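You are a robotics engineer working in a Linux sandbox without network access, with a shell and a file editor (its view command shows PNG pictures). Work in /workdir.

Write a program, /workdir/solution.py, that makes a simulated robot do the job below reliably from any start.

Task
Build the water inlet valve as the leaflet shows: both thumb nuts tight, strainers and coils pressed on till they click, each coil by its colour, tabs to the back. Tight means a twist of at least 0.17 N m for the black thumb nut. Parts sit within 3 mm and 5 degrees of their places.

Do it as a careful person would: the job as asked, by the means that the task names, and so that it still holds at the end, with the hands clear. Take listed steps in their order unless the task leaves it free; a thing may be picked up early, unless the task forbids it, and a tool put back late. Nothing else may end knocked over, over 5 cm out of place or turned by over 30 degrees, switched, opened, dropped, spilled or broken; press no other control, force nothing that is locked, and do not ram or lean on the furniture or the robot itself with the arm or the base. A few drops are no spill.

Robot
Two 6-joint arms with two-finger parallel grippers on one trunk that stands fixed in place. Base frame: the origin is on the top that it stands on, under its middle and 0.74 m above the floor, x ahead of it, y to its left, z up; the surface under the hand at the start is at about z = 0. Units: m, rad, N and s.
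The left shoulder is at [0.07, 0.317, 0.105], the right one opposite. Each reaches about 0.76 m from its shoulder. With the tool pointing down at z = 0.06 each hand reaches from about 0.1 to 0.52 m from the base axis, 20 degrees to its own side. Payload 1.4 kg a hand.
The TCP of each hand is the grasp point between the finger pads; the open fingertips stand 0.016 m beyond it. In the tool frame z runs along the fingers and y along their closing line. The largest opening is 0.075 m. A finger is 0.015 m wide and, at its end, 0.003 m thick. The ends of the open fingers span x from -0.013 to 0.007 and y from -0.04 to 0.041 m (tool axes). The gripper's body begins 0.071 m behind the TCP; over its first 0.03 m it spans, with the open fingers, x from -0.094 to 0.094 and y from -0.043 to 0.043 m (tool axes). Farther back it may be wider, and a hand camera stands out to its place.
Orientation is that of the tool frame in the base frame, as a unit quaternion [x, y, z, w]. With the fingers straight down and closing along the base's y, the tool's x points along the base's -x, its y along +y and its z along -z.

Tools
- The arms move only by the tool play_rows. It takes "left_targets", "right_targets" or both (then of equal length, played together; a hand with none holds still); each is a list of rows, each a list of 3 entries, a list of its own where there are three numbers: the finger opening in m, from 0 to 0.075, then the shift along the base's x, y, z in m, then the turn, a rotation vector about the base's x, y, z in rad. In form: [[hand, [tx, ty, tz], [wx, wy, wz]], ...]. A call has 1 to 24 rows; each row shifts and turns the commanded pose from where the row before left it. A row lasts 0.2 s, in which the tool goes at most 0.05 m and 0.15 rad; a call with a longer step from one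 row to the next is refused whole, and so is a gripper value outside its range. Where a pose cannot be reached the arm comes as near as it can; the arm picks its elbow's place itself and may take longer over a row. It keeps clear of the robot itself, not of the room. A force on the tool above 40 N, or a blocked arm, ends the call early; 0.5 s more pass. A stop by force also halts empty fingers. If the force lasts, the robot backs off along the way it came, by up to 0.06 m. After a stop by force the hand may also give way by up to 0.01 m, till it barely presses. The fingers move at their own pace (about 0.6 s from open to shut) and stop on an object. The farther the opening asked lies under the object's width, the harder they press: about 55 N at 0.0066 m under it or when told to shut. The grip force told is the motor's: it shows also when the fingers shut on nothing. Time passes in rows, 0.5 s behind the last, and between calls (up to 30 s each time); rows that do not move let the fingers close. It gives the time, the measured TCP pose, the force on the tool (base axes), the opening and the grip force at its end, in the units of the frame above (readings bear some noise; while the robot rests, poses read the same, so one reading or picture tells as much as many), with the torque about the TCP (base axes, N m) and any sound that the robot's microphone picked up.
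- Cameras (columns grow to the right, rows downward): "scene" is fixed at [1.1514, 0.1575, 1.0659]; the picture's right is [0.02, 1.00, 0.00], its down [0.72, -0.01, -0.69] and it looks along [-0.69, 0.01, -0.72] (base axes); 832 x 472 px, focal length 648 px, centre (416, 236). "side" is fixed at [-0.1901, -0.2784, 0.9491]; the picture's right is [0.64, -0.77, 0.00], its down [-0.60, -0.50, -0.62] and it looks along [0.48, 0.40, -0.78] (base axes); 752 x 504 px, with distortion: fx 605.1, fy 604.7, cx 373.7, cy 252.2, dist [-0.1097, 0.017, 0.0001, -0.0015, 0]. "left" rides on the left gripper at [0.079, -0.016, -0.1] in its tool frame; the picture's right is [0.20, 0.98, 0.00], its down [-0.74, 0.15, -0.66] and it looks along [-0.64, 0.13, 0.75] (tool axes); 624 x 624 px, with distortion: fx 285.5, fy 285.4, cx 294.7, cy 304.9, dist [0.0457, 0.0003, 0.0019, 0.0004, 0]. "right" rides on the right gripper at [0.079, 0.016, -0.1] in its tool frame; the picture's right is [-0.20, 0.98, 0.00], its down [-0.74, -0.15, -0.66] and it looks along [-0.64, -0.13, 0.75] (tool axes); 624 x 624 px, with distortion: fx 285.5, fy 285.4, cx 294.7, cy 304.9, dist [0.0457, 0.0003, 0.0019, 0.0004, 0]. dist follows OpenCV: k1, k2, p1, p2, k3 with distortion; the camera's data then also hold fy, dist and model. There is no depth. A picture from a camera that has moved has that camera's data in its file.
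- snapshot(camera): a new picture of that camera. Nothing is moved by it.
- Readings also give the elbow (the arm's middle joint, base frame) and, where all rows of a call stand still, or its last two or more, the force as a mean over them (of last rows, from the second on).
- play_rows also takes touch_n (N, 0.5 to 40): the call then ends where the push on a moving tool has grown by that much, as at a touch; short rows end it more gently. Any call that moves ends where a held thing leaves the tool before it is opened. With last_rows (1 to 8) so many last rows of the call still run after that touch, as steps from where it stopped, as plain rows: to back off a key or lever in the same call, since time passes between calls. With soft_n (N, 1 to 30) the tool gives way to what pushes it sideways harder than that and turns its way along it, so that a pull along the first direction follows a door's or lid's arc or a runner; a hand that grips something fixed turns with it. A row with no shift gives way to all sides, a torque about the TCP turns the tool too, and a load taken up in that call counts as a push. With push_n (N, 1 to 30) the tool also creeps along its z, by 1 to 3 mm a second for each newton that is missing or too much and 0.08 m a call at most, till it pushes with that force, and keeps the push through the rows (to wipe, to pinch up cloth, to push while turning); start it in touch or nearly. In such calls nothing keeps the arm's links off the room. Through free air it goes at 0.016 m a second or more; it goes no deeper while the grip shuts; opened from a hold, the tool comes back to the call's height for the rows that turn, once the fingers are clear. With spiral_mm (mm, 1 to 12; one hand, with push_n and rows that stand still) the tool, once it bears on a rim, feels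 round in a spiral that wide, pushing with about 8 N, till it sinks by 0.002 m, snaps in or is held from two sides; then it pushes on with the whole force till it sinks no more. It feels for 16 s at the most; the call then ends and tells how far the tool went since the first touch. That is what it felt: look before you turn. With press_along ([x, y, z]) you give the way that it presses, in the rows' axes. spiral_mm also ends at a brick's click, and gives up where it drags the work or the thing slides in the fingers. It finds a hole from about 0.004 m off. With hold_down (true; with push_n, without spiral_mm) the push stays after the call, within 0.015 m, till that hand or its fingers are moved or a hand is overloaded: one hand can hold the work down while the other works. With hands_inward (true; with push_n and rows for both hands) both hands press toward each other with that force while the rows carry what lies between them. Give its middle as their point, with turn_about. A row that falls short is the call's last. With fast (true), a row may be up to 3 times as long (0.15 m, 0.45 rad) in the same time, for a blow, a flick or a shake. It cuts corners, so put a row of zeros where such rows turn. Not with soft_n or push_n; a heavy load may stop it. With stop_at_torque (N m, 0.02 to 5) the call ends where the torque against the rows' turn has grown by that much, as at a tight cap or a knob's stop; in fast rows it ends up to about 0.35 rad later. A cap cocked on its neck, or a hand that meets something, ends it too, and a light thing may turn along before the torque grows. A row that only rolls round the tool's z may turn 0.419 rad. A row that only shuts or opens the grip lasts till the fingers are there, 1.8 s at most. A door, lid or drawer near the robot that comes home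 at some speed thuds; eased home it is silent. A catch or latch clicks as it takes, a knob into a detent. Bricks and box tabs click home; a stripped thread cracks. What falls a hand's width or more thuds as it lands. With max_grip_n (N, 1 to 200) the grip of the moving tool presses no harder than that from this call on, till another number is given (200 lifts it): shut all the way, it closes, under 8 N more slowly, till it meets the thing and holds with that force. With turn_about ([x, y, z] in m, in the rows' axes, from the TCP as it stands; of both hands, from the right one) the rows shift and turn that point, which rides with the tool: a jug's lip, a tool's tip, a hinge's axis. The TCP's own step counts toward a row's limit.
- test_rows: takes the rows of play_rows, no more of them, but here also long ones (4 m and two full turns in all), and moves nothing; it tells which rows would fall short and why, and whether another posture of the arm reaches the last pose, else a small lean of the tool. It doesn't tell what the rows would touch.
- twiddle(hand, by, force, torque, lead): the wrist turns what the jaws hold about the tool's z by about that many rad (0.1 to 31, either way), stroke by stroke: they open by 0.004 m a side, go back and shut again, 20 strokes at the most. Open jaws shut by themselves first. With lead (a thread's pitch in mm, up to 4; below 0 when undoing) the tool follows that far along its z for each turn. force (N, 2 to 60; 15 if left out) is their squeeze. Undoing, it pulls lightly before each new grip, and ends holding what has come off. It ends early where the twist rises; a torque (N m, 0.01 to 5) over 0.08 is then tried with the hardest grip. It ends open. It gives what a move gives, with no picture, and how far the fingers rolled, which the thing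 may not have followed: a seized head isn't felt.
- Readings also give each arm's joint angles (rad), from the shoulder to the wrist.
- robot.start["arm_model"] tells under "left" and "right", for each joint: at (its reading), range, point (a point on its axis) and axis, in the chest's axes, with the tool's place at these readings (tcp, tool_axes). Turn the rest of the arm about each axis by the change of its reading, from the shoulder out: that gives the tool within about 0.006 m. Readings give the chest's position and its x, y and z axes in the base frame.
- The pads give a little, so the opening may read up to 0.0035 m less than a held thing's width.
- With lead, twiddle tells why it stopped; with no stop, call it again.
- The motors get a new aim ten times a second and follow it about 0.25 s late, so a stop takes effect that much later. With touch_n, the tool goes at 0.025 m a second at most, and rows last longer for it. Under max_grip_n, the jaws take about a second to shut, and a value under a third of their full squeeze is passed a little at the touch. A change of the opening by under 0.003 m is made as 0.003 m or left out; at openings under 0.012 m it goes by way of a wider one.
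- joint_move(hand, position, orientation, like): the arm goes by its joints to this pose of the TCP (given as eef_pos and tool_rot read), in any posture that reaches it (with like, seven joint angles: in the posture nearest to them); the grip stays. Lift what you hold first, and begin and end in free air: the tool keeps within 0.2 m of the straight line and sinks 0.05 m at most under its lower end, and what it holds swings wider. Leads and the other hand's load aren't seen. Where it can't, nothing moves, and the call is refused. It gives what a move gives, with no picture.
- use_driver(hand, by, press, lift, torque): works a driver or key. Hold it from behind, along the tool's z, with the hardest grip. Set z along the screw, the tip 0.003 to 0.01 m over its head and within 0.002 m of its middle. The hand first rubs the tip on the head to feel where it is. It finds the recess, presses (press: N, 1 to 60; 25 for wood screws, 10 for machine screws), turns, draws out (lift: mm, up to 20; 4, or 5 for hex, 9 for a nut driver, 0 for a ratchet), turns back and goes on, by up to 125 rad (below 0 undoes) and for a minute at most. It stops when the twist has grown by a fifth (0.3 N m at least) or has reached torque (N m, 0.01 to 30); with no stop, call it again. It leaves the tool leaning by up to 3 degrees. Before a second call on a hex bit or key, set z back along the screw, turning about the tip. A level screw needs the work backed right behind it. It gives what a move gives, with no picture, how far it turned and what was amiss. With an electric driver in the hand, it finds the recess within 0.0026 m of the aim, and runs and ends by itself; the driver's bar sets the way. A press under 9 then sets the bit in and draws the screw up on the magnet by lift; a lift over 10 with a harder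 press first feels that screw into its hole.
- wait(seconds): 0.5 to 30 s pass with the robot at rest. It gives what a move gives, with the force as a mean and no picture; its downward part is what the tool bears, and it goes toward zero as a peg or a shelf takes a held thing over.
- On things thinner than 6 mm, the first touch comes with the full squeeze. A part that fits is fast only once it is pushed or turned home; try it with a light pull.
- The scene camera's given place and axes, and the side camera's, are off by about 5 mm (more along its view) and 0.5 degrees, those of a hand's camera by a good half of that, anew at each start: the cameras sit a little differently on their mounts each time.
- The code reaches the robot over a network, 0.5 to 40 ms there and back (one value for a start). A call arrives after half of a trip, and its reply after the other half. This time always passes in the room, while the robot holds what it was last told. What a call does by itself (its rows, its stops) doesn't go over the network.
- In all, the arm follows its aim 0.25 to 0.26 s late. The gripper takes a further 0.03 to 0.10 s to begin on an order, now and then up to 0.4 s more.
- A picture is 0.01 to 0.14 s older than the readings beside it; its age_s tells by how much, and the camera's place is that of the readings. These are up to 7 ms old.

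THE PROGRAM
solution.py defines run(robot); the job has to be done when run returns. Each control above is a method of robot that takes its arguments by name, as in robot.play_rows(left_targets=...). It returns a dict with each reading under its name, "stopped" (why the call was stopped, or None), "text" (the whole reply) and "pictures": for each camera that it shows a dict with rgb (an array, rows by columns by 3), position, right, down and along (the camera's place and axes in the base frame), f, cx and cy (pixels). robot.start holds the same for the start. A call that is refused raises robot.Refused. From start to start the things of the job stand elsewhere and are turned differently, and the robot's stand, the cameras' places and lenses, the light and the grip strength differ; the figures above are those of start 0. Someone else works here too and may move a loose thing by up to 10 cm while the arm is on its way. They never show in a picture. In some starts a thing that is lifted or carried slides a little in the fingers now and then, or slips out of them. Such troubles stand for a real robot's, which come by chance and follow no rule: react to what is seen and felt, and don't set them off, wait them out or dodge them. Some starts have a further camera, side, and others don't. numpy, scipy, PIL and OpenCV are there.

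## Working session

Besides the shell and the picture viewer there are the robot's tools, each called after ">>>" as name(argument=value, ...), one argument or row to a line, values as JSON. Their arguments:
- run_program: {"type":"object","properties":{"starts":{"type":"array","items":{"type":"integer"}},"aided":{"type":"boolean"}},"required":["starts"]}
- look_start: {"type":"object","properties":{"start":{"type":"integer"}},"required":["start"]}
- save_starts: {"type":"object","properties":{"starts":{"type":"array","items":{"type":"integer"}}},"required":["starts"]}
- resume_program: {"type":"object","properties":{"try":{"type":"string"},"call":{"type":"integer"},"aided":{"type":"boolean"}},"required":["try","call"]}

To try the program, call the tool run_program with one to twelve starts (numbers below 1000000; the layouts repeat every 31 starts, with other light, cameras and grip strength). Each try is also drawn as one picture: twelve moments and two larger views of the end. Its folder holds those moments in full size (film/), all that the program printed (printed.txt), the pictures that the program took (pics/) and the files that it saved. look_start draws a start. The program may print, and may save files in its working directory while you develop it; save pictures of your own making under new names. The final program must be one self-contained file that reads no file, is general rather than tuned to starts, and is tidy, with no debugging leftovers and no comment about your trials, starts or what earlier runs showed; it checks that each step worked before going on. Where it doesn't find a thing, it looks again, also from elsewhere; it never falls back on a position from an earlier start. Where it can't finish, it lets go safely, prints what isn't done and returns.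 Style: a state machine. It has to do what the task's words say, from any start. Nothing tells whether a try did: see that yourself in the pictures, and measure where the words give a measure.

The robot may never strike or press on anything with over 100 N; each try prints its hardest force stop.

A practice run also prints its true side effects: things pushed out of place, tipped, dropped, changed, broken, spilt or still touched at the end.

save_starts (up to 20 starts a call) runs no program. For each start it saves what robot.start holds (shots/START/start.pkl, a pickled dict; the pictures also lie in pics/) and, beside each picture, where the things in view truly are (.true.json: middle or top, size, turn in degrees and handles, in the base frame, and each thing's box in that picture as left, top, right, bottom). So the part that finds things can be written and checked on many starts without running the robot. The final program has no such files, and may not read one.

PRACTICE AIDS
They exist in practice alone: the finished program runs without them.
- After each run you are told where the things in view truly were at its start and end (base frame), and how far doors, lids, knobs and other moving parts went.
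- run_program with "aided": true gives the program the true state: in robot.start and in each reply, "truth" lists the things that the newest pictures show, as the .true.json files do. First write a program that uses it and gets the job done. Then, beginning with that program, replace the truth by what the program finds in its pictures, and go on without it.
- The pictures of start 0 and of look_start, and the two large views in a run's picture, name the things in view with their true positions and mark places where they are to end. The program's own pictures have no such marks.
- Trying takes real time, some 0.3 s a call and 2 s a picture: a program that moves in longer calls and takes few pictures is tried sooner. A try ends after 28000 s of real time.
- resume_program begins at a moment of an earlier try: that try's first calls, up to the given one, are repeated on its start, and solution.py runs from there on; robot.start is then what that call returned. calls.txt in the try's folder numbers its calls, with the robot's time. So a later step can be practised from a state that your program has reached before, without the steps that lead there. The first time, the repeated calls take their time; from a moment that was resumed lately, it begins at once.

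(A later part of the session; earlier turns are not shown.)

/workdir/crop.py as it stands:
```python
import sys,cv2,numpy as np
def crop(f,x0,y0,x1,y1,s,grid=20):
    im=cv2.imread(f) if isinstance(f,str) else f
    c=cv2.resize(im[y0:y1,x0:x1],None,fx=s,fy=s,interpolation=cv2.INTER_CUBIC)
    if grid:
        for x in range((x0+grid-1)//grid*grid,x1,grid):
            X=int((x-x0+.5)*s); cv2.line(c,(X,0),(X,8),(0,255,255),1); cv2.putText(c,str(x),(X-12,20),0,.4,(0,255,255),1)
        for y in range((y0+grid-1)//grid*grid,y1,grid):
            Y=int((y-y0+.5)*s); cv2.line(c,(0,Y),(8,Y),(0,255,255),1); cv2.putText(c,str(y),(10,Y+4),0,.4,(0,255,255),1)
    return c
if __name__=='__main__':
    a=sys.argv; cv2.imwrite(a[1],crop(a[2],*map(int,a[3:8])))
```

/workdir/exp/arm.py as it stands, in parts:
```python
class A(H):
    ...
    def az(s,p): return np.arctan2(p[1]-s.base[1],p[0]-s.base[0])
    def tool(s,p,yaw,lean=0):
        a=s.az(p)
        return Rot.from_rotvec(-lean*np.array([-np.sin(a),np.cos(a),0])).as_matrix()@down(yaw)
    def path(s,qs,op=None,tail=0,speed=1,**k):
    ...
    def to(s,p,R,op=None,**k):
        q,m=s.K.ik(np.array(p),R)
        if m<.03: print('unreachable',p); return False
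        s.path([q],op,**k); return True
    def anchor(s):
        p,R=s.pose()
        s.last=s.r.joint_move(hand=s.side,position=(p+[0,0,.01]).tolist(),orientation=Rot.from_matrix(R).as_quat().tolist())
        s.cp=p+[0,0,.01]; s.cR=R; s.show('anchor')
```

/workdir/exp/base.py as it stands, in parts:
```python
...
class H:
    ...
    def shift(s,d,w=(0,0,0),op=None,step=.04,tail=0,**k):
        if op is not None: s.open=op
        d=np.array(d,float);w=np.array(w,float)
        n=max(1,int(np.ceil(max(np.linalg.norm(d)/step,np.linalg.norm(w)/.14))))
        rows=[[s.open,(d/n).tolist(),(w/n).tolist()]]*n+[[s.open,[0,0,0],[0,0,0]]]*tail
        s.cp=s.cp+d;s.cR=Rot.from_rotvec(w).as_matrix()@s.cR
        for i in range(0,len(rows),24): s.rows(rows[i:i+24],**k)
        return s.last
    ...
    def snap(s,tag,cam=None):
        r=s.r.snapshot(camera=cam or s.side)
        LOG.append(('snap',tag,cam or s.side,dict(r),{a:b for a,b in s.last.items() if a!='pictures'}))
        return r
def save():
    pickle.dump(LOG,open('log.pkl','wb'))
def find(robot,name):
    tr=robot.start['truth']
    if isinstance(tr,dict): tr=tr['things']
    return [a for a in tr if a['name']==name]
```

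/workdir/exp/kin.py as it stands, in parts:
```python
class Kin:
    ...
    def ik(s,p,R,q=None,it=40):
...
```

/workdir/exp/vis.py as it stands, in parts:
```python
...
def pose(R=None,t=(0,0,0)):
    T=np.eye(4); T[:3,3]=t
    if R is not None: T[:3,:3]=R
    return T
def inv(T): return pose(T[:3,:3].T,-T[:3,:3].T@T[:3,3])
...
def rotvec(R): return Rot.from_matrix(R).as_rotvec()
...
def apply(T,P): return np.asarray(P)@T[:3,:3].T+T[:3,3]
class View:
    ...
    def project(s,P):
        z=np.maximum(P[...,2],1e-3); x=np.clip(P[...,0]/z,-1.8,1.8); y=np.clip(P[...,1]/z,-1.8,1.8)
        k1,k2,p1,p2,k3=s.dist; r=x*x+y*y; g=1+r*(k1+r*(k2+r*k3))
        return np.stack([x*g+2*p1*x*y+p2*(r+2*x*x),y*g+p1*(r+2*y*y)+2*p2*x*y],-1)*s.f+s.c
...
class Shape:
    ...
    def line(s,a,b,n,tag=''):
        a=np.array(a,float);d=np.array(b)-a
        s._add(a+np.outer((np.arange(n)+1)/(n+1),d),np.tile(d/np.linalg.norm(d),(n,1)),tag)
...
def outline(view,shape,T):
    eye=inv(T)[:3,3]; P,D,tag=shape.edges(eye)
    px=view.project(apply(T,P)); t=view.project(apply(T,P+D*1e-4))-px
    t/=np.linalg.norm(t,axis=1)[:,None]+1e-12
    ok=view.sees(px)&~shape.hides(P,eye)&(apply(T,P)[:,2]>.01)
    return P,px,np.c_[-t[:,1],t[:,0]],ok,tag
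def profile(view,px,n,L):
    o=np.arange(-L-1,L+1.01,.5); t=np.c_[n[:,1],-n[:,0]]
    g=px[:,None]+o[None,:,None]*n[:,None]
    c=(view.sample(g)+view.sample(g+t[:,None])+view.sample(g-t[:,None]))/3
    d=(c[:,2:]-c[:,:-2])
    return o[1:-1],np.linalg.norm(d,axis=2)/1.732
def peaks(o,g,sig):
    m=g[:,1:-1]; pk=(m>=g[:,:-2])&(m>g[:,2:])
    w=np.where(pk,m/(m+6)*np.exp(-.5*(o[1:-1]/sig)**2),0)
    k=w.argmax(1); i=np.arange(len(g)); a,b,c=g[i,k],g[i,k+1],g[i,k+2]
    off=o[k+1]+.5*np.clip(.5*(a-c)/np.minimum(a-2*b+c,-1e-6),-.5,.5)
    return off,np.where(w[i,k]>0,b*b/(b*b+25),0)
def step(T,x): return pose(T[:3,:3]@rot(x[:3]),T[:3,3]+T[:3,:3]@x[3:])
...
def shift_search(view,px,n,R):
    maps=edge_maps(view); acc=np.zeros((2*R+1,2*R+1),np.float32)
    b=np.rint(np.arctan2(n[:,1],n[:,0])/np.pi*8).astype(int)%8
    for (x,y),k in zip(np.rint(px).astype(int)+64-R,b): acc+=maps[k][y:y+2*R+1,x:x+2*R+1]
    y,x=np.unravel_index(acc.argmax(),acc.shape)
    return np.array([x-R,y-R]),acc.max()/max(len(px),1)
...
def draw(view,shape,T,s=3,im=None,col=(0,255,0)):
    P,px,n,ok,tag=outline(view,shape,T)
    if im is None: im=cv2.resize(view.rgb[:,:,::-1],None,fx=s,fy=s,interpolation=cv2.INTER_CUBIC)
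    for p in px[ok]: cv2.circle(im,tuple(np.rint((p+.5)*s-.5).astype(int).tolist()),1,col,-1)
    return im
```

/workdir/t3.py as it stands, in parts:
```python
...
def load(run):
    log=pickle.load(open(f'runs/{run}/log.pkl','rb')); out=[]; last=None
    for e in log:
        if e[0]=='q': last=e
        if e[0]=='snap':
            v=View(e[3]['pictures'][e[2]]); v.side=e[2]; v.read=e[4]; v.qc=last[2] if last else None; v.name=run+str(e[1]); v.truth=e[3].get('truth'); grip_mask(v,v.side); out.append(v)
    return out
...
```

View /workdir/v/a.png

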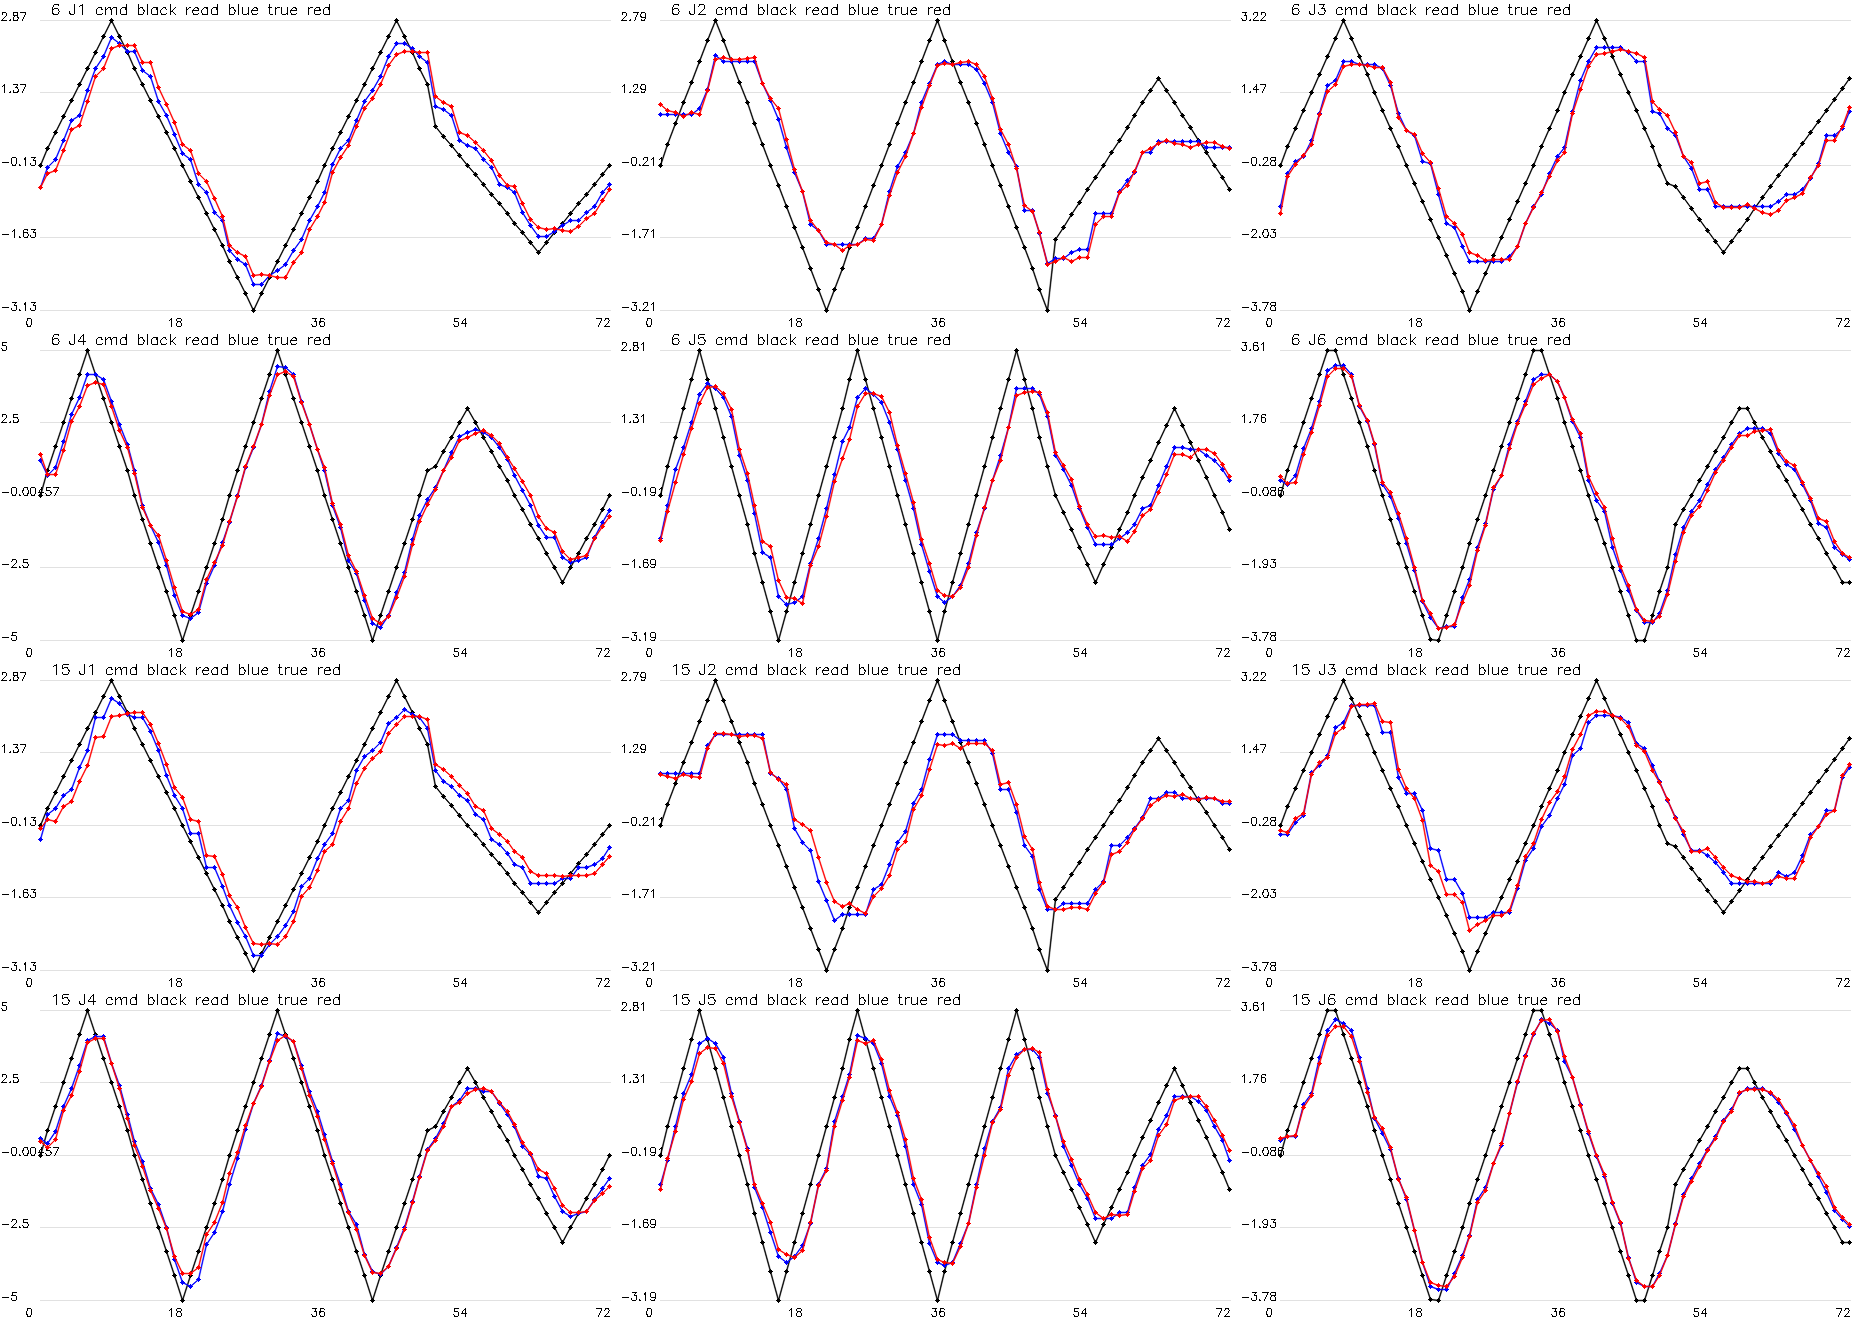

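```bash
cd /workdir; cat > t9.py <<'E'
src=open('t3.py').read().split("if __name__")[0]; exec(src)
from crop import crop
V=load('005_start15'); R=[v for v in V if v.side=='right' and v.read['right_finger_gap']>.07]
m=np.median([v.rgb for v in load('004_start2')[:30]],0).astype(np.uint8)[:,:,::-1]
m=(255*(m/255.)**.55).astype(np.uint8)
cv2.imwrite('v/a.png',np.hstack([crop(m,150,240,270,400,7,10),crop(m,340,225,460,385,7,10)]))
print(inv(pose(Rot.from_quat(R[0].read['right_tool_rot']).as_matrix(),R[0].read['right_eef_pos']))@R[0].T)
E
python3 t9.py; python3 -c "
exec(open('exp/base.py').read());exec(open('exp/vis.py').read())
for side in('left','right'):
  Ms=[];I=[]
  for i in range(40):
    s=pickle.load(open(f'shots/{i}/start.pkl','rb'));v=View(s['pictures'][side])
    M=inv(pose(Rot.from_quat(s[side+'_tool_rot']).as_matrix(),s[side+'_eef_pos']))@v.T
    Ms.append(np.r_[M[:3,3],rotvec(M[:3,:3])]);I.append(np.r_[v.f,v.c,v.dist,v.rgb.shape[:2]])
  print(np.mean(Ms,0),np.std(Ms,0));print(np.mean(I,0),np.std(I,0))
"
```

```text
[[-0.1999 -0.7382 -0.6443  0.079 ]
 [ 0.9798 -0.1514 -0.1305  0.0169]
 [-0.0012 -0.6574  0.7535 -0.1   ]
 [ 0.      0.      0.      1.    ]]
[ 0.0788 -0.0155 -0.0996 -0.5993 -0.4885  1.3037] [0.0002 0.0002 0.0002 0.0011 0.0015 0.0012]
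[285.5    285.4    294.2    304.4      0.0457   0.0003   0.0019   0.0004   0.     624.     624.    ] [0. 0. 0. 0. 0. 0. 0. 0. 0. 0. 0.]
[ 0.0787  0.0163 -0.1002 -0.5148 -0.6323  1.6897] [0.0005 0.0002 0.0006 0.0011 0.0012 0.001 ]
[285.5    285.4    294.2    304.4      0.0457   0.0003   0.0019   0.0004   0.     624.     624.    ] [0. 0. 0. 0. 0. 0. 0. 0. 0. 0. 0.]
```

View /workdir/v/a.png

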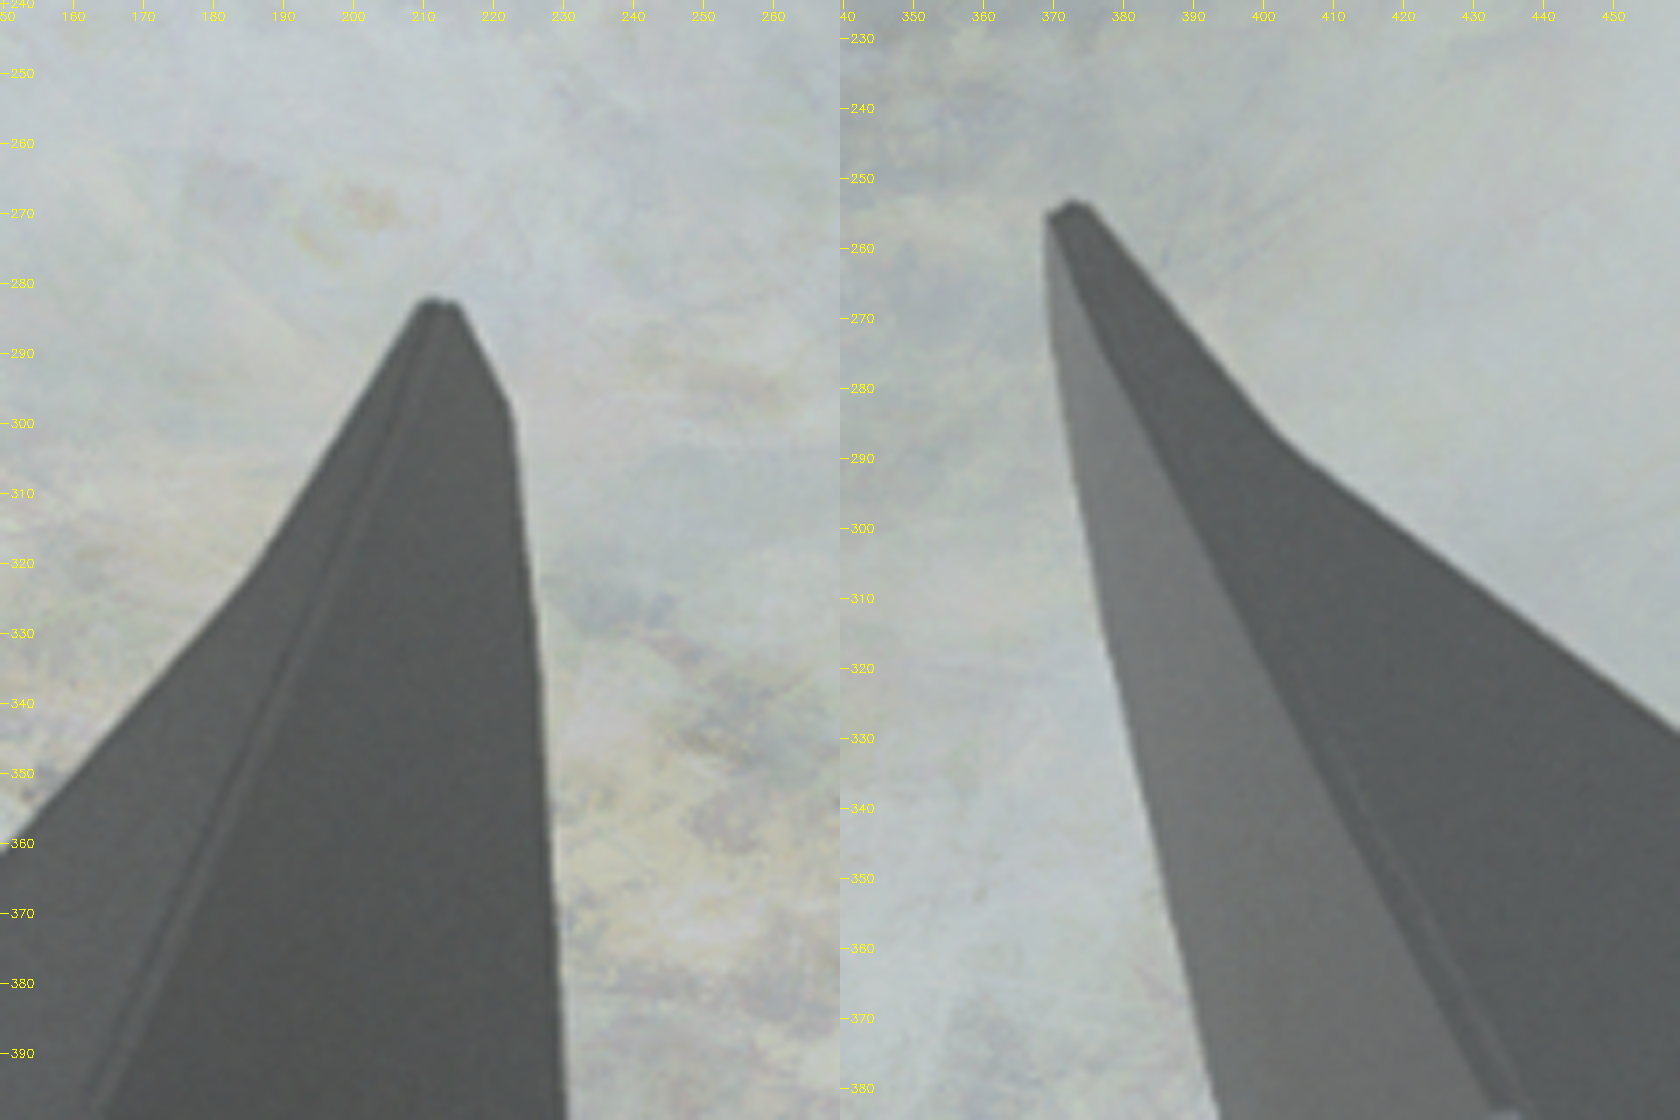

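```bash
cd /workdir; cat > t9.py <<'E'
src=open('t3.py').read().split("if __name__")[0]; exec(src)
from crop import crop
V=load('004_start2')[:30]; v=V[0]
m=np.median([v.rgb for v in V],0).astype(np.uint8)[:,:,::-1]
m=(255*(m/255.)**.55).astype(np.uint8)
cv2.imwrite('v/a.png',crop(m,60,240,570,520,3,20))
M=inv(pose(Rot.from_quat(v.read['right_tool_rot']).as_matrix(),v.read['right_eef_pos']))@v.T
def onplane(px,y):
    d=M[:3,:3]@v.ray([px])[0]; return np.round(1e3*(M[:3,3]+d*(y-M[1,3])/d[1]),1)
for p in[(215,283.5),(222.5,298),(226.5,336),(230.5,398),(211.5,283),(190,334),(163,399)]: print(p,onplane(p,-.0375))
for p in[(369,255),(369.3,272),(377,316),(393.5,384),(376,272),(409,333),(434,384)]: print(p,onplane(p,.0375))
def tri(p0,p1):
    d0=M[:3,:3]@v.ray([p0])[0]; d1=M[:3,:3]@v.ray([p1])[0]; F=np.array([1,-1,1]); o0=M[:3,3]*F; d0=d0*F; o1=M[:3,3]
    t=np.linalg.lstsq(np.c_[d0,-d1],o1-o0,rcond=None)[0]; print(np.round(1e3*(o0+d0*t[0]),1),np.round(1e3*(o1+d1*t[1]),1))
tri((215,283.5),(369,255));tri((209,283),(375.5,254));tri((186,321.5),(402.5,287));tri((222.5,298),(369.3,272))
E
python3 t9.py
```

```text
(215, 283.5) [  5.9 -37.5   8.8]
(222.5, 298) [ -3.7 -37.5   9.4]
(226.5, 336) [-16.6 -37.5  -4.5]
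(230.5, 398) [-34.2 -37.5 -27.6]
(211.5, 283) [  8.5 -37.5   5.8]
(190, 334) [  9.9 -37.5 -27.4]
(163, 399) [ 10.7 -37.5 -54.1]
(369, 255) [-3.7 37.5 25.8]
(369.3, 272) [-14.8  37.5  26.5]
(377, 316) [-30.4  37.5   8.5]
(393.5, 384) [-41.9  37.5 -24.6]
(376, 272) [-2.6 37.5  9.1]
(409, 333) [  7.9  37.5 -38.9]
(434, 384) [ 10.4  37.5 -58.6]
[11.9 33.1 -0.2] [12.9 33.1  0.4]
[12.5 35.6  0. ] [12.9 35.7  0.3]
[ 11.2  40.3 -21.6] [ 11.7  40.3 -21.1]
[ 3.2 33.1  0.2] [ 4.1 33.1  0.9]
```

View /workdir/v/a.png

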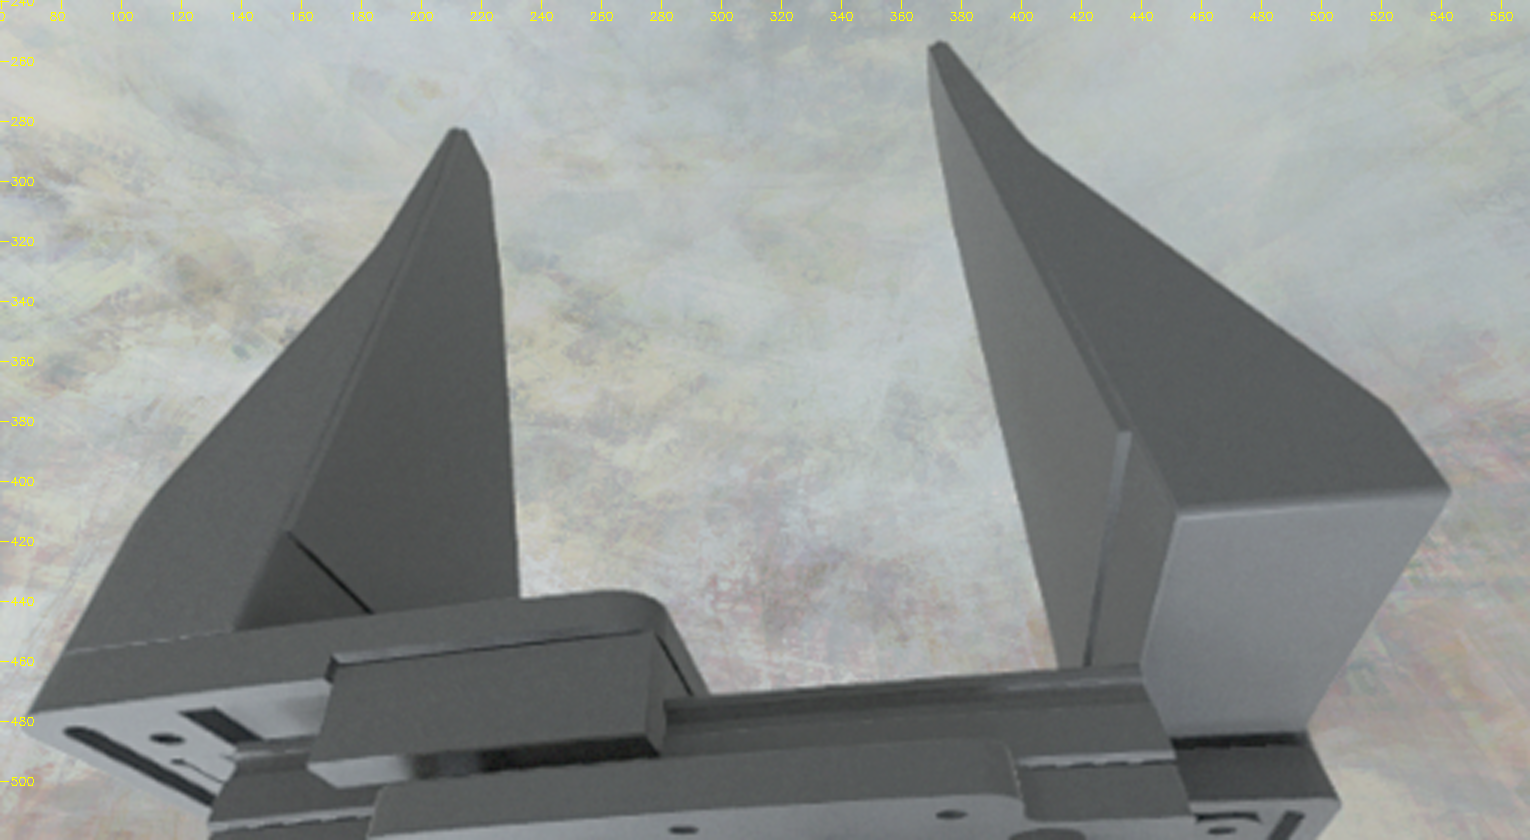

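```bash
cd /workdir; cat > t10.py <<'E'
src=open('t3.py').read().split("if __name__")[0]; exec(src)
F=dict(ax=5,az=15,bx=-6,bz=15,cx=-21,cz=-1,dx=-38,dz=-27,ex=5,et=3,ez=15,fx=3,ft=8,fz=-10,gx=8,gt=28,gz=-50)
def fingers(F,gap):
    s=Shape(); g=F
    for sg in(-1,1):
        V=lambda x,t,z:(x,sg*(gap/2+t),z)
        A,B,C,Dv=[V(g[k+'x'],0,g[k+'z']) for k in'abcd']; E,Fv,G=[V(g[k+'x'],g[k+'t'],g[k+'z']) for k in'efg']
        for a,b,n,t in((A,B,6,'ab'),(B,C,12,'bc'),(C,Dv,12,'cd'),(A,E,2,'ae'),(E,Fv,14,'ef'),(Fv,G,16,'fg')): s.line(a,b,n,t) if sg>0 else s.line(b,a,n,t)
    return s
def nominal(side):
    sg=1 if side=='right' else -1
    R=np.array([[-.2*sg,.98,0],[-.738,-.151*sg,-.657],[-.644,-.131*sg,.7535]]).T
    return pose(Rot.from_matrix(R).as_matrix(),[.0788,.016*sg,-.0999])
data=[]
for i in range(40):
    s=pickle.load(open(f'shots/{i}/start.pkl','rb'))
    for side in('left','right'):
        v=View(s['pictures'][side]); v.side=side; v.rgb=v.rgb; data.append(v)
S=fingers(F,75); ims=[]
def fit(v,S,x,sig,prior):
    M=nominal(v.side)
    Tf=lambda x:inv(step(M,x))
    P,px,n,ok,tag=outline(v,S,Tf(x))
    o,g=profile(v,px,n,int(2.5*sig+1)); off,w=peaks(o,g,sig)
    J=np.stack([((v.project(apply(Tf(x+e*1e-5),P))-px)*n).sum(1)/1e-5 for e in np.eye(6)],1)
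    d=np.zeros(6)
    for _ in range(4):
        W=w/(1+((off-J@d)/(.4*sig))**2)*3
        Hh=J.T@(J*W[:,None])+np.diag(prior**-2.); d=np.linalg.solve(Hh,J.T@(W*off)-x*prior**-2.)
    return x+d,P,px,n,off-J@d,W,J,Hh,tag
prior=np.array([.004]*3+[.002]*3)
for v in data:
    P,px,n,ok,tag=outline(v,S,inv(nominal(v.side))); d,q=shift_search(v,px,n,14); del v.maps
    v.x=np.r_[0,0,0,-d/285*.13,0]
free=list(F)
for sig in(5,4,3,3,2,2,2,1.5,1.5,1,1,1,1,1):
    S=fingers(F,75); Ss=[fingers({**F,k:F[k]+.01},75) for k in free]; HH=np.eye(len(free))*.3; gg=np.zeros(len(free)); st=[]
    for v in data:
        T0=inv(step(nominal(v.side),v.x))
        v.x,P,px,n,r,W,J,Hh,tag=fit(v,S,v.x,sig,prior)
        Jd=np.stack([((v.project(apply(T0,s2.P))-px)*n).sum(1)/.01 for s2 in Ss],1)
        B=J.T@(Jd*W[:,None]); HH+=Jd.T@(Jd*W[:,None])-B.T@np.linalg.solve(Hh,B); gg+=Jd.T@(W*r); st.append(r)
    d=np.linalg.solve(HH,gg)
    for k,x in zip(free,d): F[k]+=x
print({k:round(float(x),2) for k,x in F.items()}); st=np.array(st)
print({t:np.median(np.abs(st[:,tag==t])).round(2) for t in set(tag)})
for side in('left','right'):
    X=np.array([np.r_[np.degrees(v.x[:3]),(step(nominal(side),v.x)[:3,3]-nominal(side)[:3,3])*1e3] for v in data if v.side==side]); print(side,X.mean(0),X.std(0),np.abs(X).max(0))
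cv2.imwrite('v/a.png',np.vstack([draw(v,S,inv(step(nominal(v.side),v.x)),3)[690:1260,200:1700] for v in data[:2]]))
E
time python3 t10.py
```

```text
{'ax': 5.37, 'az': 15.63, 'bx': -4.82, 'bz': 15.58, 'cx': -16.55, 'cz': 2.43, 'dx': -37.31, 'dz': -27.4, 'ex': 6.41, 'et': 2.42, 'ez': 15.55, 'fx': 7.21, 'ft': 6.86, 'fz': -12.76, 'gx': 8.17, 'gt': 22.96, 'gz': -53.57}
{np.str_('ab'): np.float64(0.07), np.str_('fg'): np.float64(0.06), np.str_('ae'): np.float64(0.14), np.str_('cd'): np.float64(0.17), np.str_('ef'): np.float64(0.07), np.str_('bc'): np.float64(0.1)}
left [ 0.0156 -0.1064 -0.2508  0.1428 -0.2939 -0.2185] [0.1332 0.0864 0.1437 2.452  1.711  2.3399] [0.3381 0.2647 0.5263 5.8353 3.3869 4.7299]
right [ 0.0688  0.0313  0.2245 -0.1373 -0.2796  0.2139] [0.1604 0.0981 0.1682 2.532  1.7505 2.5905] [0.4573 0.2353 0.5727 6.1482 5.2079 6.3791]
real	0m4.997s
user	0m4.393s
sys	0m0.799s
```

View /workdir/v/a.png

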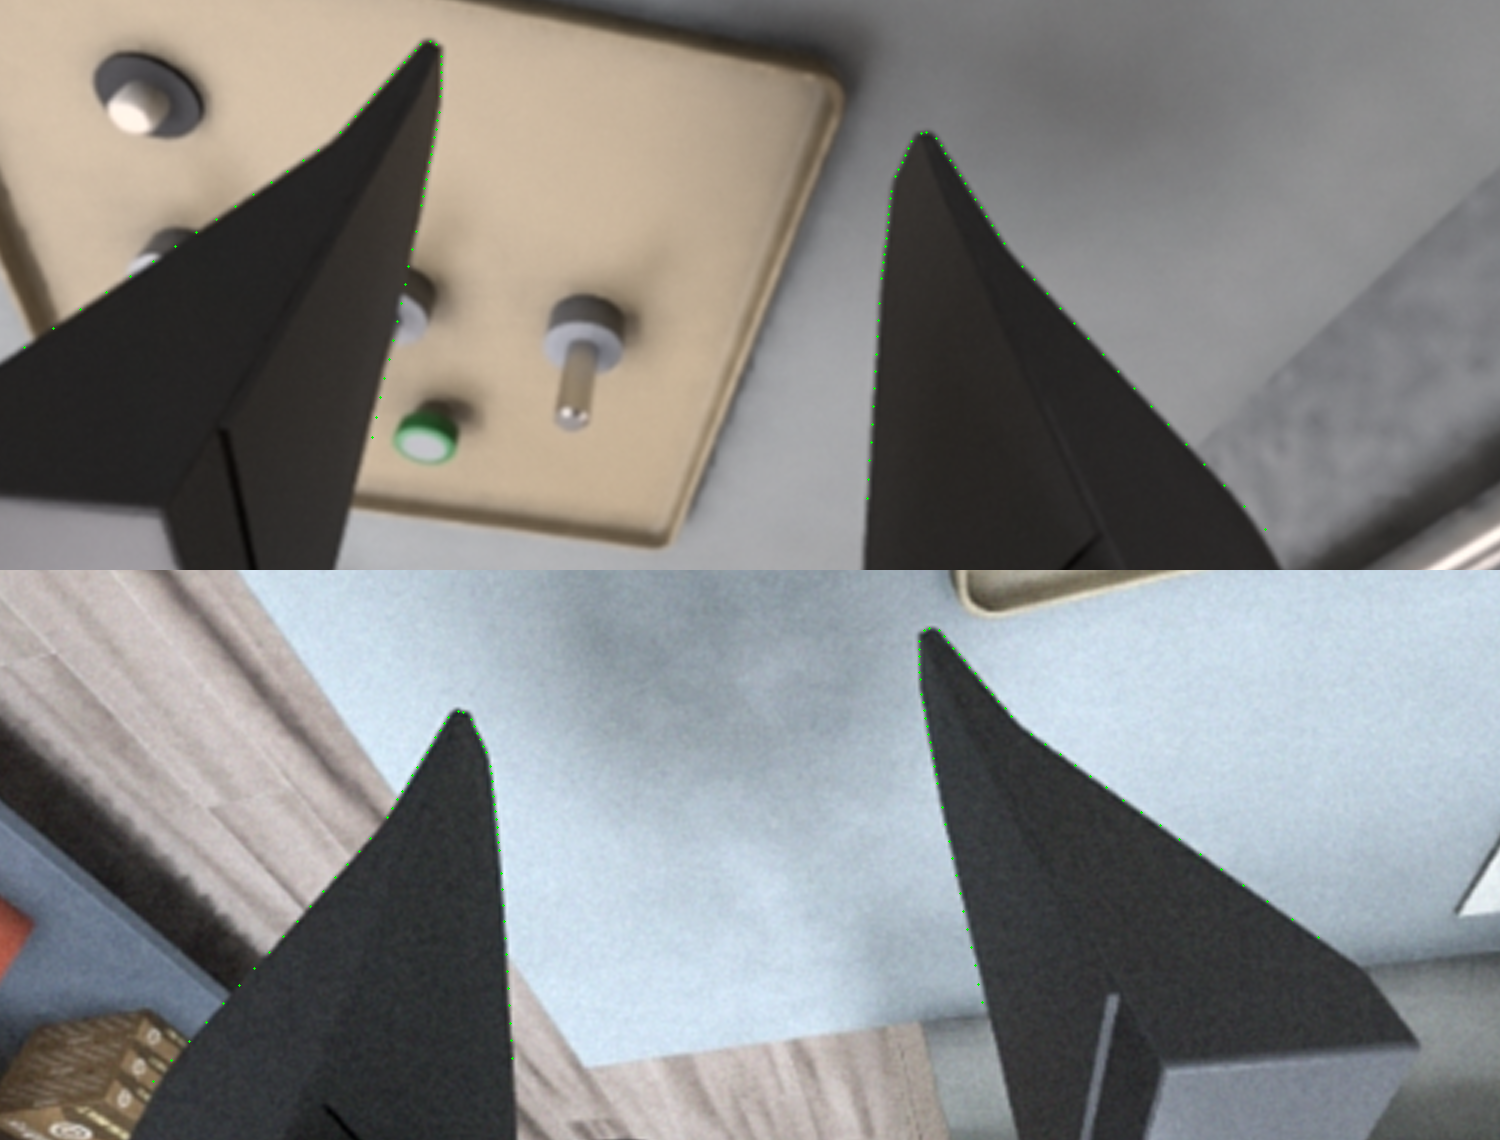

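```bash
cd /workdir; cat > exp/e4.py <<'E'
def run(robot):
    v=find(robot,'valve body')[0]; c=np.array(v['centre'])
    rng=np.random.default_rng(1)
    sides=['left','right'] if c[1]>.05 else ['right','left']
    Hs={s:A(robot,s) for s in sides}
    def park(L):
        sg=1 if L.side=='left' else -1; p=np.array([.25,.5*sg,.16]); L.to(p,L.tool(p,L.az(p),.2))
    for L in Hs.values(): L.anchor(); park(L)
    for side,N in zip(sides,(36,20)):
        L=Hs[side]
        cam=np.array([.079,-.016 if side=='left' else .016,-.1])
        views=[]
        while len(views)<N:
            p=np.r_[c[:2]+rng.uniform(-.3,.3,2),rng.uniform(.09,.22)]
            if p[0]>.41 or p[0]<.18 or np.linalg.norm(p[:2]-L.base)<.17: continue
            if p[2]<.11 and np.linalg.norm(p[:2]-c[:2])<.14: continue
            R=L.tool(p,L.az(p)+rng.uniform(-1.8,1.8),rng.uniform(-.1,.4))
            q,m=L.K.ik(p,R)
            if m<.08: continue
            d=R.T@(c-(p+R@cam)); sg=1 if side=='left' else -1
            x,y,z=d@[.2*sg,.98,0],d@[-.74,.15*sg,-.66],d@[-.64,.13*sg,.75]
            if z>0 and abs(x/z)<.7 and -.7<y/z<-.15: views.append(q)
        views.sort(key=lambda q:q[5])
        for i,q in enumerate(views):
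            L.path([q],tail=4); L.snap('k')
        park(L)
    for name,s in (('diaphragm','left'),('guide tube','left'),('strainer','left'),('clamp plate','right'),('black thumb nut','right'),('red coil','right'),('white coil','right')):
        L=Hs[s]; t=np.array(find(robot,name)[-1]['centre']); a=L.az(t); u=np.array([np.cos(a),np.sin(a)])
        for dr,z,yaw,lean in((0,.08,0,0),(.03,.08,.0,0),(0.0,.075,1,0),(.0,.075,-1,0),(-.035,.06,0,.5)):
            p=np.r_[t[:2]+dr*u,z]
            L.to(p,L.tool(p,a+yaw,lean),tail=3); L.snap(name)
        L.shift([0,0,.04])
    save()
E
cat exp/base.py exp/kin.py exp/arm.py exp/e4.py > solution.py
```

```text
(no output)
```

>>> run_program(
  starts=[11,23,25],
  aided=true,
)

```text
start 11: the program ran to its end; ended at 229 s after 196 calls; force stops 0; side effects: none; picture: runs/006_start11/film.png
truly, at the start (base frame, m): valve body middle [0.241, 0.197, 0.033], turned 24.0 degrees; diaphragm middle [0.223, 0.528, 0.011], turned -143.0 degrees; guide tube middle [0.326, 0.53, 0.027], turned -90.0 degrees; diaphragm middle [0.256, 0.46, 0.011], turned -90.0 degrees; guide tube middle [0.326, 0.46, 0.027], turned -90.0 degrees; diaphragm middle [0.256, 0.39, 0.011], turned -90.0 degrees; guide tube middle [0.326, 0.39, 0.027], turned -90.0 degrees; clamp plate middle [0.354, -0.1, 0.018], turned -90.0 degrees; black thumb nut middle [0.421, -0.04, 0.011], turned -90.0 degrees; strainer middle [0.396, 0.475, 0.013], turned -90.0 degrees; black thumb nut middle [0.421, -0.12, 0.011], turned -90.0 degrees; strainer middle [0.396, 0.405, 0.013], turned -90.0 degrees; red coil middle [0.26, -0.1, 0.019], turned -90.0 degrees; white coil middle [0.26, -0.172, 0.019], turned -90.0 degrees; blue coil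 middle [0.26, -0.028, 0.019], turned -90.0 degrees; coil tray middle [0.334, -0.1, 0.008], turned -90.0 degrees
truly, at the end (base frame, m): valve body middle [0.241, 0.197, 0.033], turned 24.0 degrees; diaphragm middle [0.223, 0.528, 0.011], turned -143.0 degrees; guide tube middle [0.326, 0.53, 0.027], turned -90.0 degrees; diaphragm middle [0.256, 0.46, 0.011], turned -90.0 degrees; guide tube middle [0.326, 0.46, 0.027], turned -90.0 degrees; diaphragm middle [0.256, 0.39, 0.011], turned -90.0 degrees; guide tube middle [0.326, 0.39, 0.027], turned -90.0 degrees; clamp plate middle [0.354, -0.1, 0.018], turned -90.0 degrees; black thumb nut middle [0.421, -0.04, 0.011], turned -90.0 degrees; strainer middle [0.396, 0.475, 0.013], turned -90.0 degrees; black thumb nut middle [0.421, -0.12, 0.011], turned -90.0 degrees; strainer middle [0.396, 0.405, 0.013], turned -90.0 degrees; red coil middle [0.26, -0.1, 0.019], turned -90.0 degrees; white coil middle [0.26, -0.172, 0.019], turned -90.0 degrees; blue coil middle [0.26, -0.028, 0.019], turned -90.0 degrees; seal tray middle [0.334, 0.46, 0.007], turned -90.0 degrees
anchor left t 0.8 cmd [0.1887 0.6301 0.1209] err mm [-0.1 -0.2 -4.5] deg [ 0.0003 -0.0003  0.1146] F [-1.0, -4.7, -3.3] gap 0.075 None
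anchor right t 3.3 cmd [ 0.3972 -0.2944  0.1345] err mm [ 0.   0.3 -3.3] deg [-0.0002 -0.1146 -0.0006] F [-5.1, -0.1, -1.9] gap 0.075 None
!! left hand out of reach, approached as far as the arm can: row 6 (row 6: the arm would meet the robot's body; short by 0.003 m and 0.087 rad)
!! left hand out of reach, approached as far as the arm can: row 1 (row 1: joint 4 at its end (1 is at the shoulder); short by 0.025 m and 0.0 rad)
unreachable [ 0.4478 -0.1066  0.08  ]
!! right hand out of reach, approached as far as the arm can: row 8 (row 8: the arm would meet the robot's body; short by 0.002 m and 0.07 rad)

start 23: the program ran to its end; ended at 240 s after 197 calls; force stops 0; side effects: none; picture: runs/006_start23/film.png
truly, at the start (base frame, m): valve body middle [0.29, -0.073, 0.033], turned -26.0 degrees; diaphragm middle [0.124, 0.221, 0.007], turned -11.0 degrees; guide tube middle [0.326, 0.28, 0.027], turned -90.0 degrees; diaphragm middle [0.256, 0.21, 0.011], turned -90.0 degrees; guide tube middle [0.326, 0.21, 0.027], turned -90.0 degrees; diaphragm middle [0.256, 0.14, 0.011], turned -90.0 degrees; guide tube middle [0.326, 0.14, 0.027], turned -90.0 degrees; clamp plate middle [0.354, -0.35, 0.018], turned -90.0 degrees; black thumb nut middle [0.421, -0.29, 0.011], turned -90.0 degrees; strainer middle [0.396, 0.225, 0.013], turned -90.0 degrees; black thumb nut middle [0.421, -0.37, 0.011], turned -90.0 degrees; strainer middle [0.396, 0.155, 0.013], turned -90.0 degrees; red coil middle [0.239, -0.368, 0.019], turned -48.0 degrees; white coil middle [0.269, -0.458, 0.019], turned -15.0 degrees; blue coil middle [0.26, -0.278, 0.019], turned -90.0 degrees; coil tray middle [0.334, -0.35, 0.008], turned -90.0 degrees
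truly, at the end (base frame, m): valve body middle [0.29, -0.073, 0.033], turned -26.0 degrees; diaphragm middle [0.124, 0.221, 0.007], turned -11.0 degrees; guide tube middle [0.326, 0.28, 0.027], turned -90.0 degrees; diaphragm middle [0.256, 0.21, 0.011], turned -90.0 degrees; guide tube middle [0.326, 0.21, 0.027], turned -90.0 degrees; diaphragm middle [0.256, 0.14, 0.011], turned -90.0 degrees; guide tube middle [0.326, 0.14, 0.027], turned -90.0 degrees; clamp plate middle [0.354, -0.35, 0.018], turned -90.0 degrees; black thumb nut middle [0.421, -0.29, 0.011], turned -90.0 degrees; strainer middle [0.396, 0.225, 0.013], turned -90.0 degrees; black thumb nut middle [0.421, -0.37, 0.011], turned -90.0 degrees; strainer middle [0.396, 0.155, 0.013], turned -90.0 degrees; red coil middle [0.239, -0.368, 0.019], turned -48.0 degrees; white coil middle [0.269, -0.458, 0.019], turned -15.0 degrees; blue coil middle [0.26, -0.278, 0.019], turned -90.0 degrees; seal tray middle [0.334, 0.21, 0.007], turned -90.0 degrees
anchor right t 0.8 cmd [ 0.3974 -0.2947  0.1354] err mm [ 0.   0.6 -3.9] deg [-0.0001 -0.1146 -0.0006] F [-5.2, -0.1, -3.7] gap 0.075 None
anchor left t 3.6 cmd [0.3975 0.294  0.1278] err mm [ 0.1 -0.4 -3.6] deg [0. 0. 0.] F [-5.2, 0.6, -4.5] gap 0.075 None
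!! right hand out of reach, approached as far as the arm can: row 7 (row 7: the arm would meet the robot's body; short by 0.004 m and 0.14 rad)

start 25: the program ran to its end; ended at 228 s after 195 calls; force stops 0; side effects: none; picture: runs/006_start25/film.png
truly, at the start (base frame, m): valve body middle [0.324, 0.231, 0.033], turned -3.0 degrees; diaphragm middle [0.128, 0.411, 0.007], turned 5.0 degrees; guide tube middle [0.326, 0.53, 0.027], turned -90.0 degrees; diaphragm middle [0.262, 0.526, 0.011], turned 175.0 degrees; guide tube middle [0.326, 0.46, 0.027], turned -90.0 degrees; diaphragm middle [0.256, 0.39, 0.011], turned -90.0 degrees; guide tube middle [0.326, 0.39, 0.027], turned -90.0 degrees; clamp plate middle [0.354, -0.1, 0.018], turned -90.0 degrees; black thumb nut middle [0.421, -0.04, 0.011], turned -90.0 degrees; strainer middle [0.396, 0.475, 0.013], turned -90.0 degrees; black thumb nut middle [0.421, -0.12, 0.011], turned -90.0 degrees; strainer middle [0.396, 0.405, 0.013], turned -90.0 degrees; red coil middle [0.272, -0.092, 0.019], turned -141.0 degrees; white coil middle [0.261, -0.19, 0.019], turned 24.0 degrees; blue coil middle [0.26, -0.028, 0.019], turned -90.0 degrees; coil tray middle [0.334, -0.1, 0.008], turned -90.0 degrees
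truly, at the end (base frame, m): valve body middle [0.324, 0.231, 0.033], turned -3.0 degrees; diaphragm middle [0.128, 0.411, 0.007], turned 5.0 degrees; guide tube middle [0.326, 0.53, 0.027], turned -90.0 degrees; diaphragm middle [0.262, 0.526, 0.011], turned 175.0 degrees; guide tube middle [0.326, 0.46, 0.027], turned -90.0 degrees; diaphragm middle [0.256, 0.39, 0.011], turned -90.0 degrees; guide tube middle [0.326, 0.39, 0.027], turned -90.0 degrees; clamp plate middle [0.354, -0.1, 0.018], turned -90.0 degrees; black thumb nut middle [0.421, -0.04, 0.011], turned -90.0 degrees; strainer middle [0.396, 0.475, 0.013], turned -90.0 degrees; black thumb nut middle [0.421, -0.12, 0.011], turned -90.0 degrees; strainer middle [0.396, 0.405, 0.013], turned -90.0 degrees; red coil middle [0.272, -0.092, 0.019], turned -141.0 degrees; white coil middle [0.261, -0.19, 0.019], turned 24.0 degrees; blue coil middle [0.26, -0.028, 0.019], turned -90.0 degrees; seal tray middle [0.334, 0.46, 0.007], turned -90.0 degrees
anchor left t 0.8 cmd [0.1883 0.6299 0.122 ] err mm [-0.8 -0.3 -4.8] deg [-0.2292 -0.0016  0.0009] F [-1.5, -5.2, -2.5] gap 0.075 None
anchor right t 3.3 cmd [ 0.3977 -0.2944  0.1349] err mm [ 0.4  0.2 -2.9] deg [-0.0005 -0.2292 -0.0011] F [-4.8, 0.2, -2.6] gap 0.075 None
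!! left hand out of reach, approached as far as the arm can: row 6 (row 6: the arm would meet the robot's body; short by 0.002 m and 0.07 rad)
!! left hand out of reach, approached as far as the arm can: row 1 (row 1: joint 4 at its end (1 is at the shoulder); short by 0.022 m and 0.0 rad)
unreachable [ 0.4478 -0.1066  0.08  ]
!! right hand out of reach, approached as far as the arm can: row 8 (row 8: the arm would meet the robot's body; short by 0.003 m and 0.122 rad)
```

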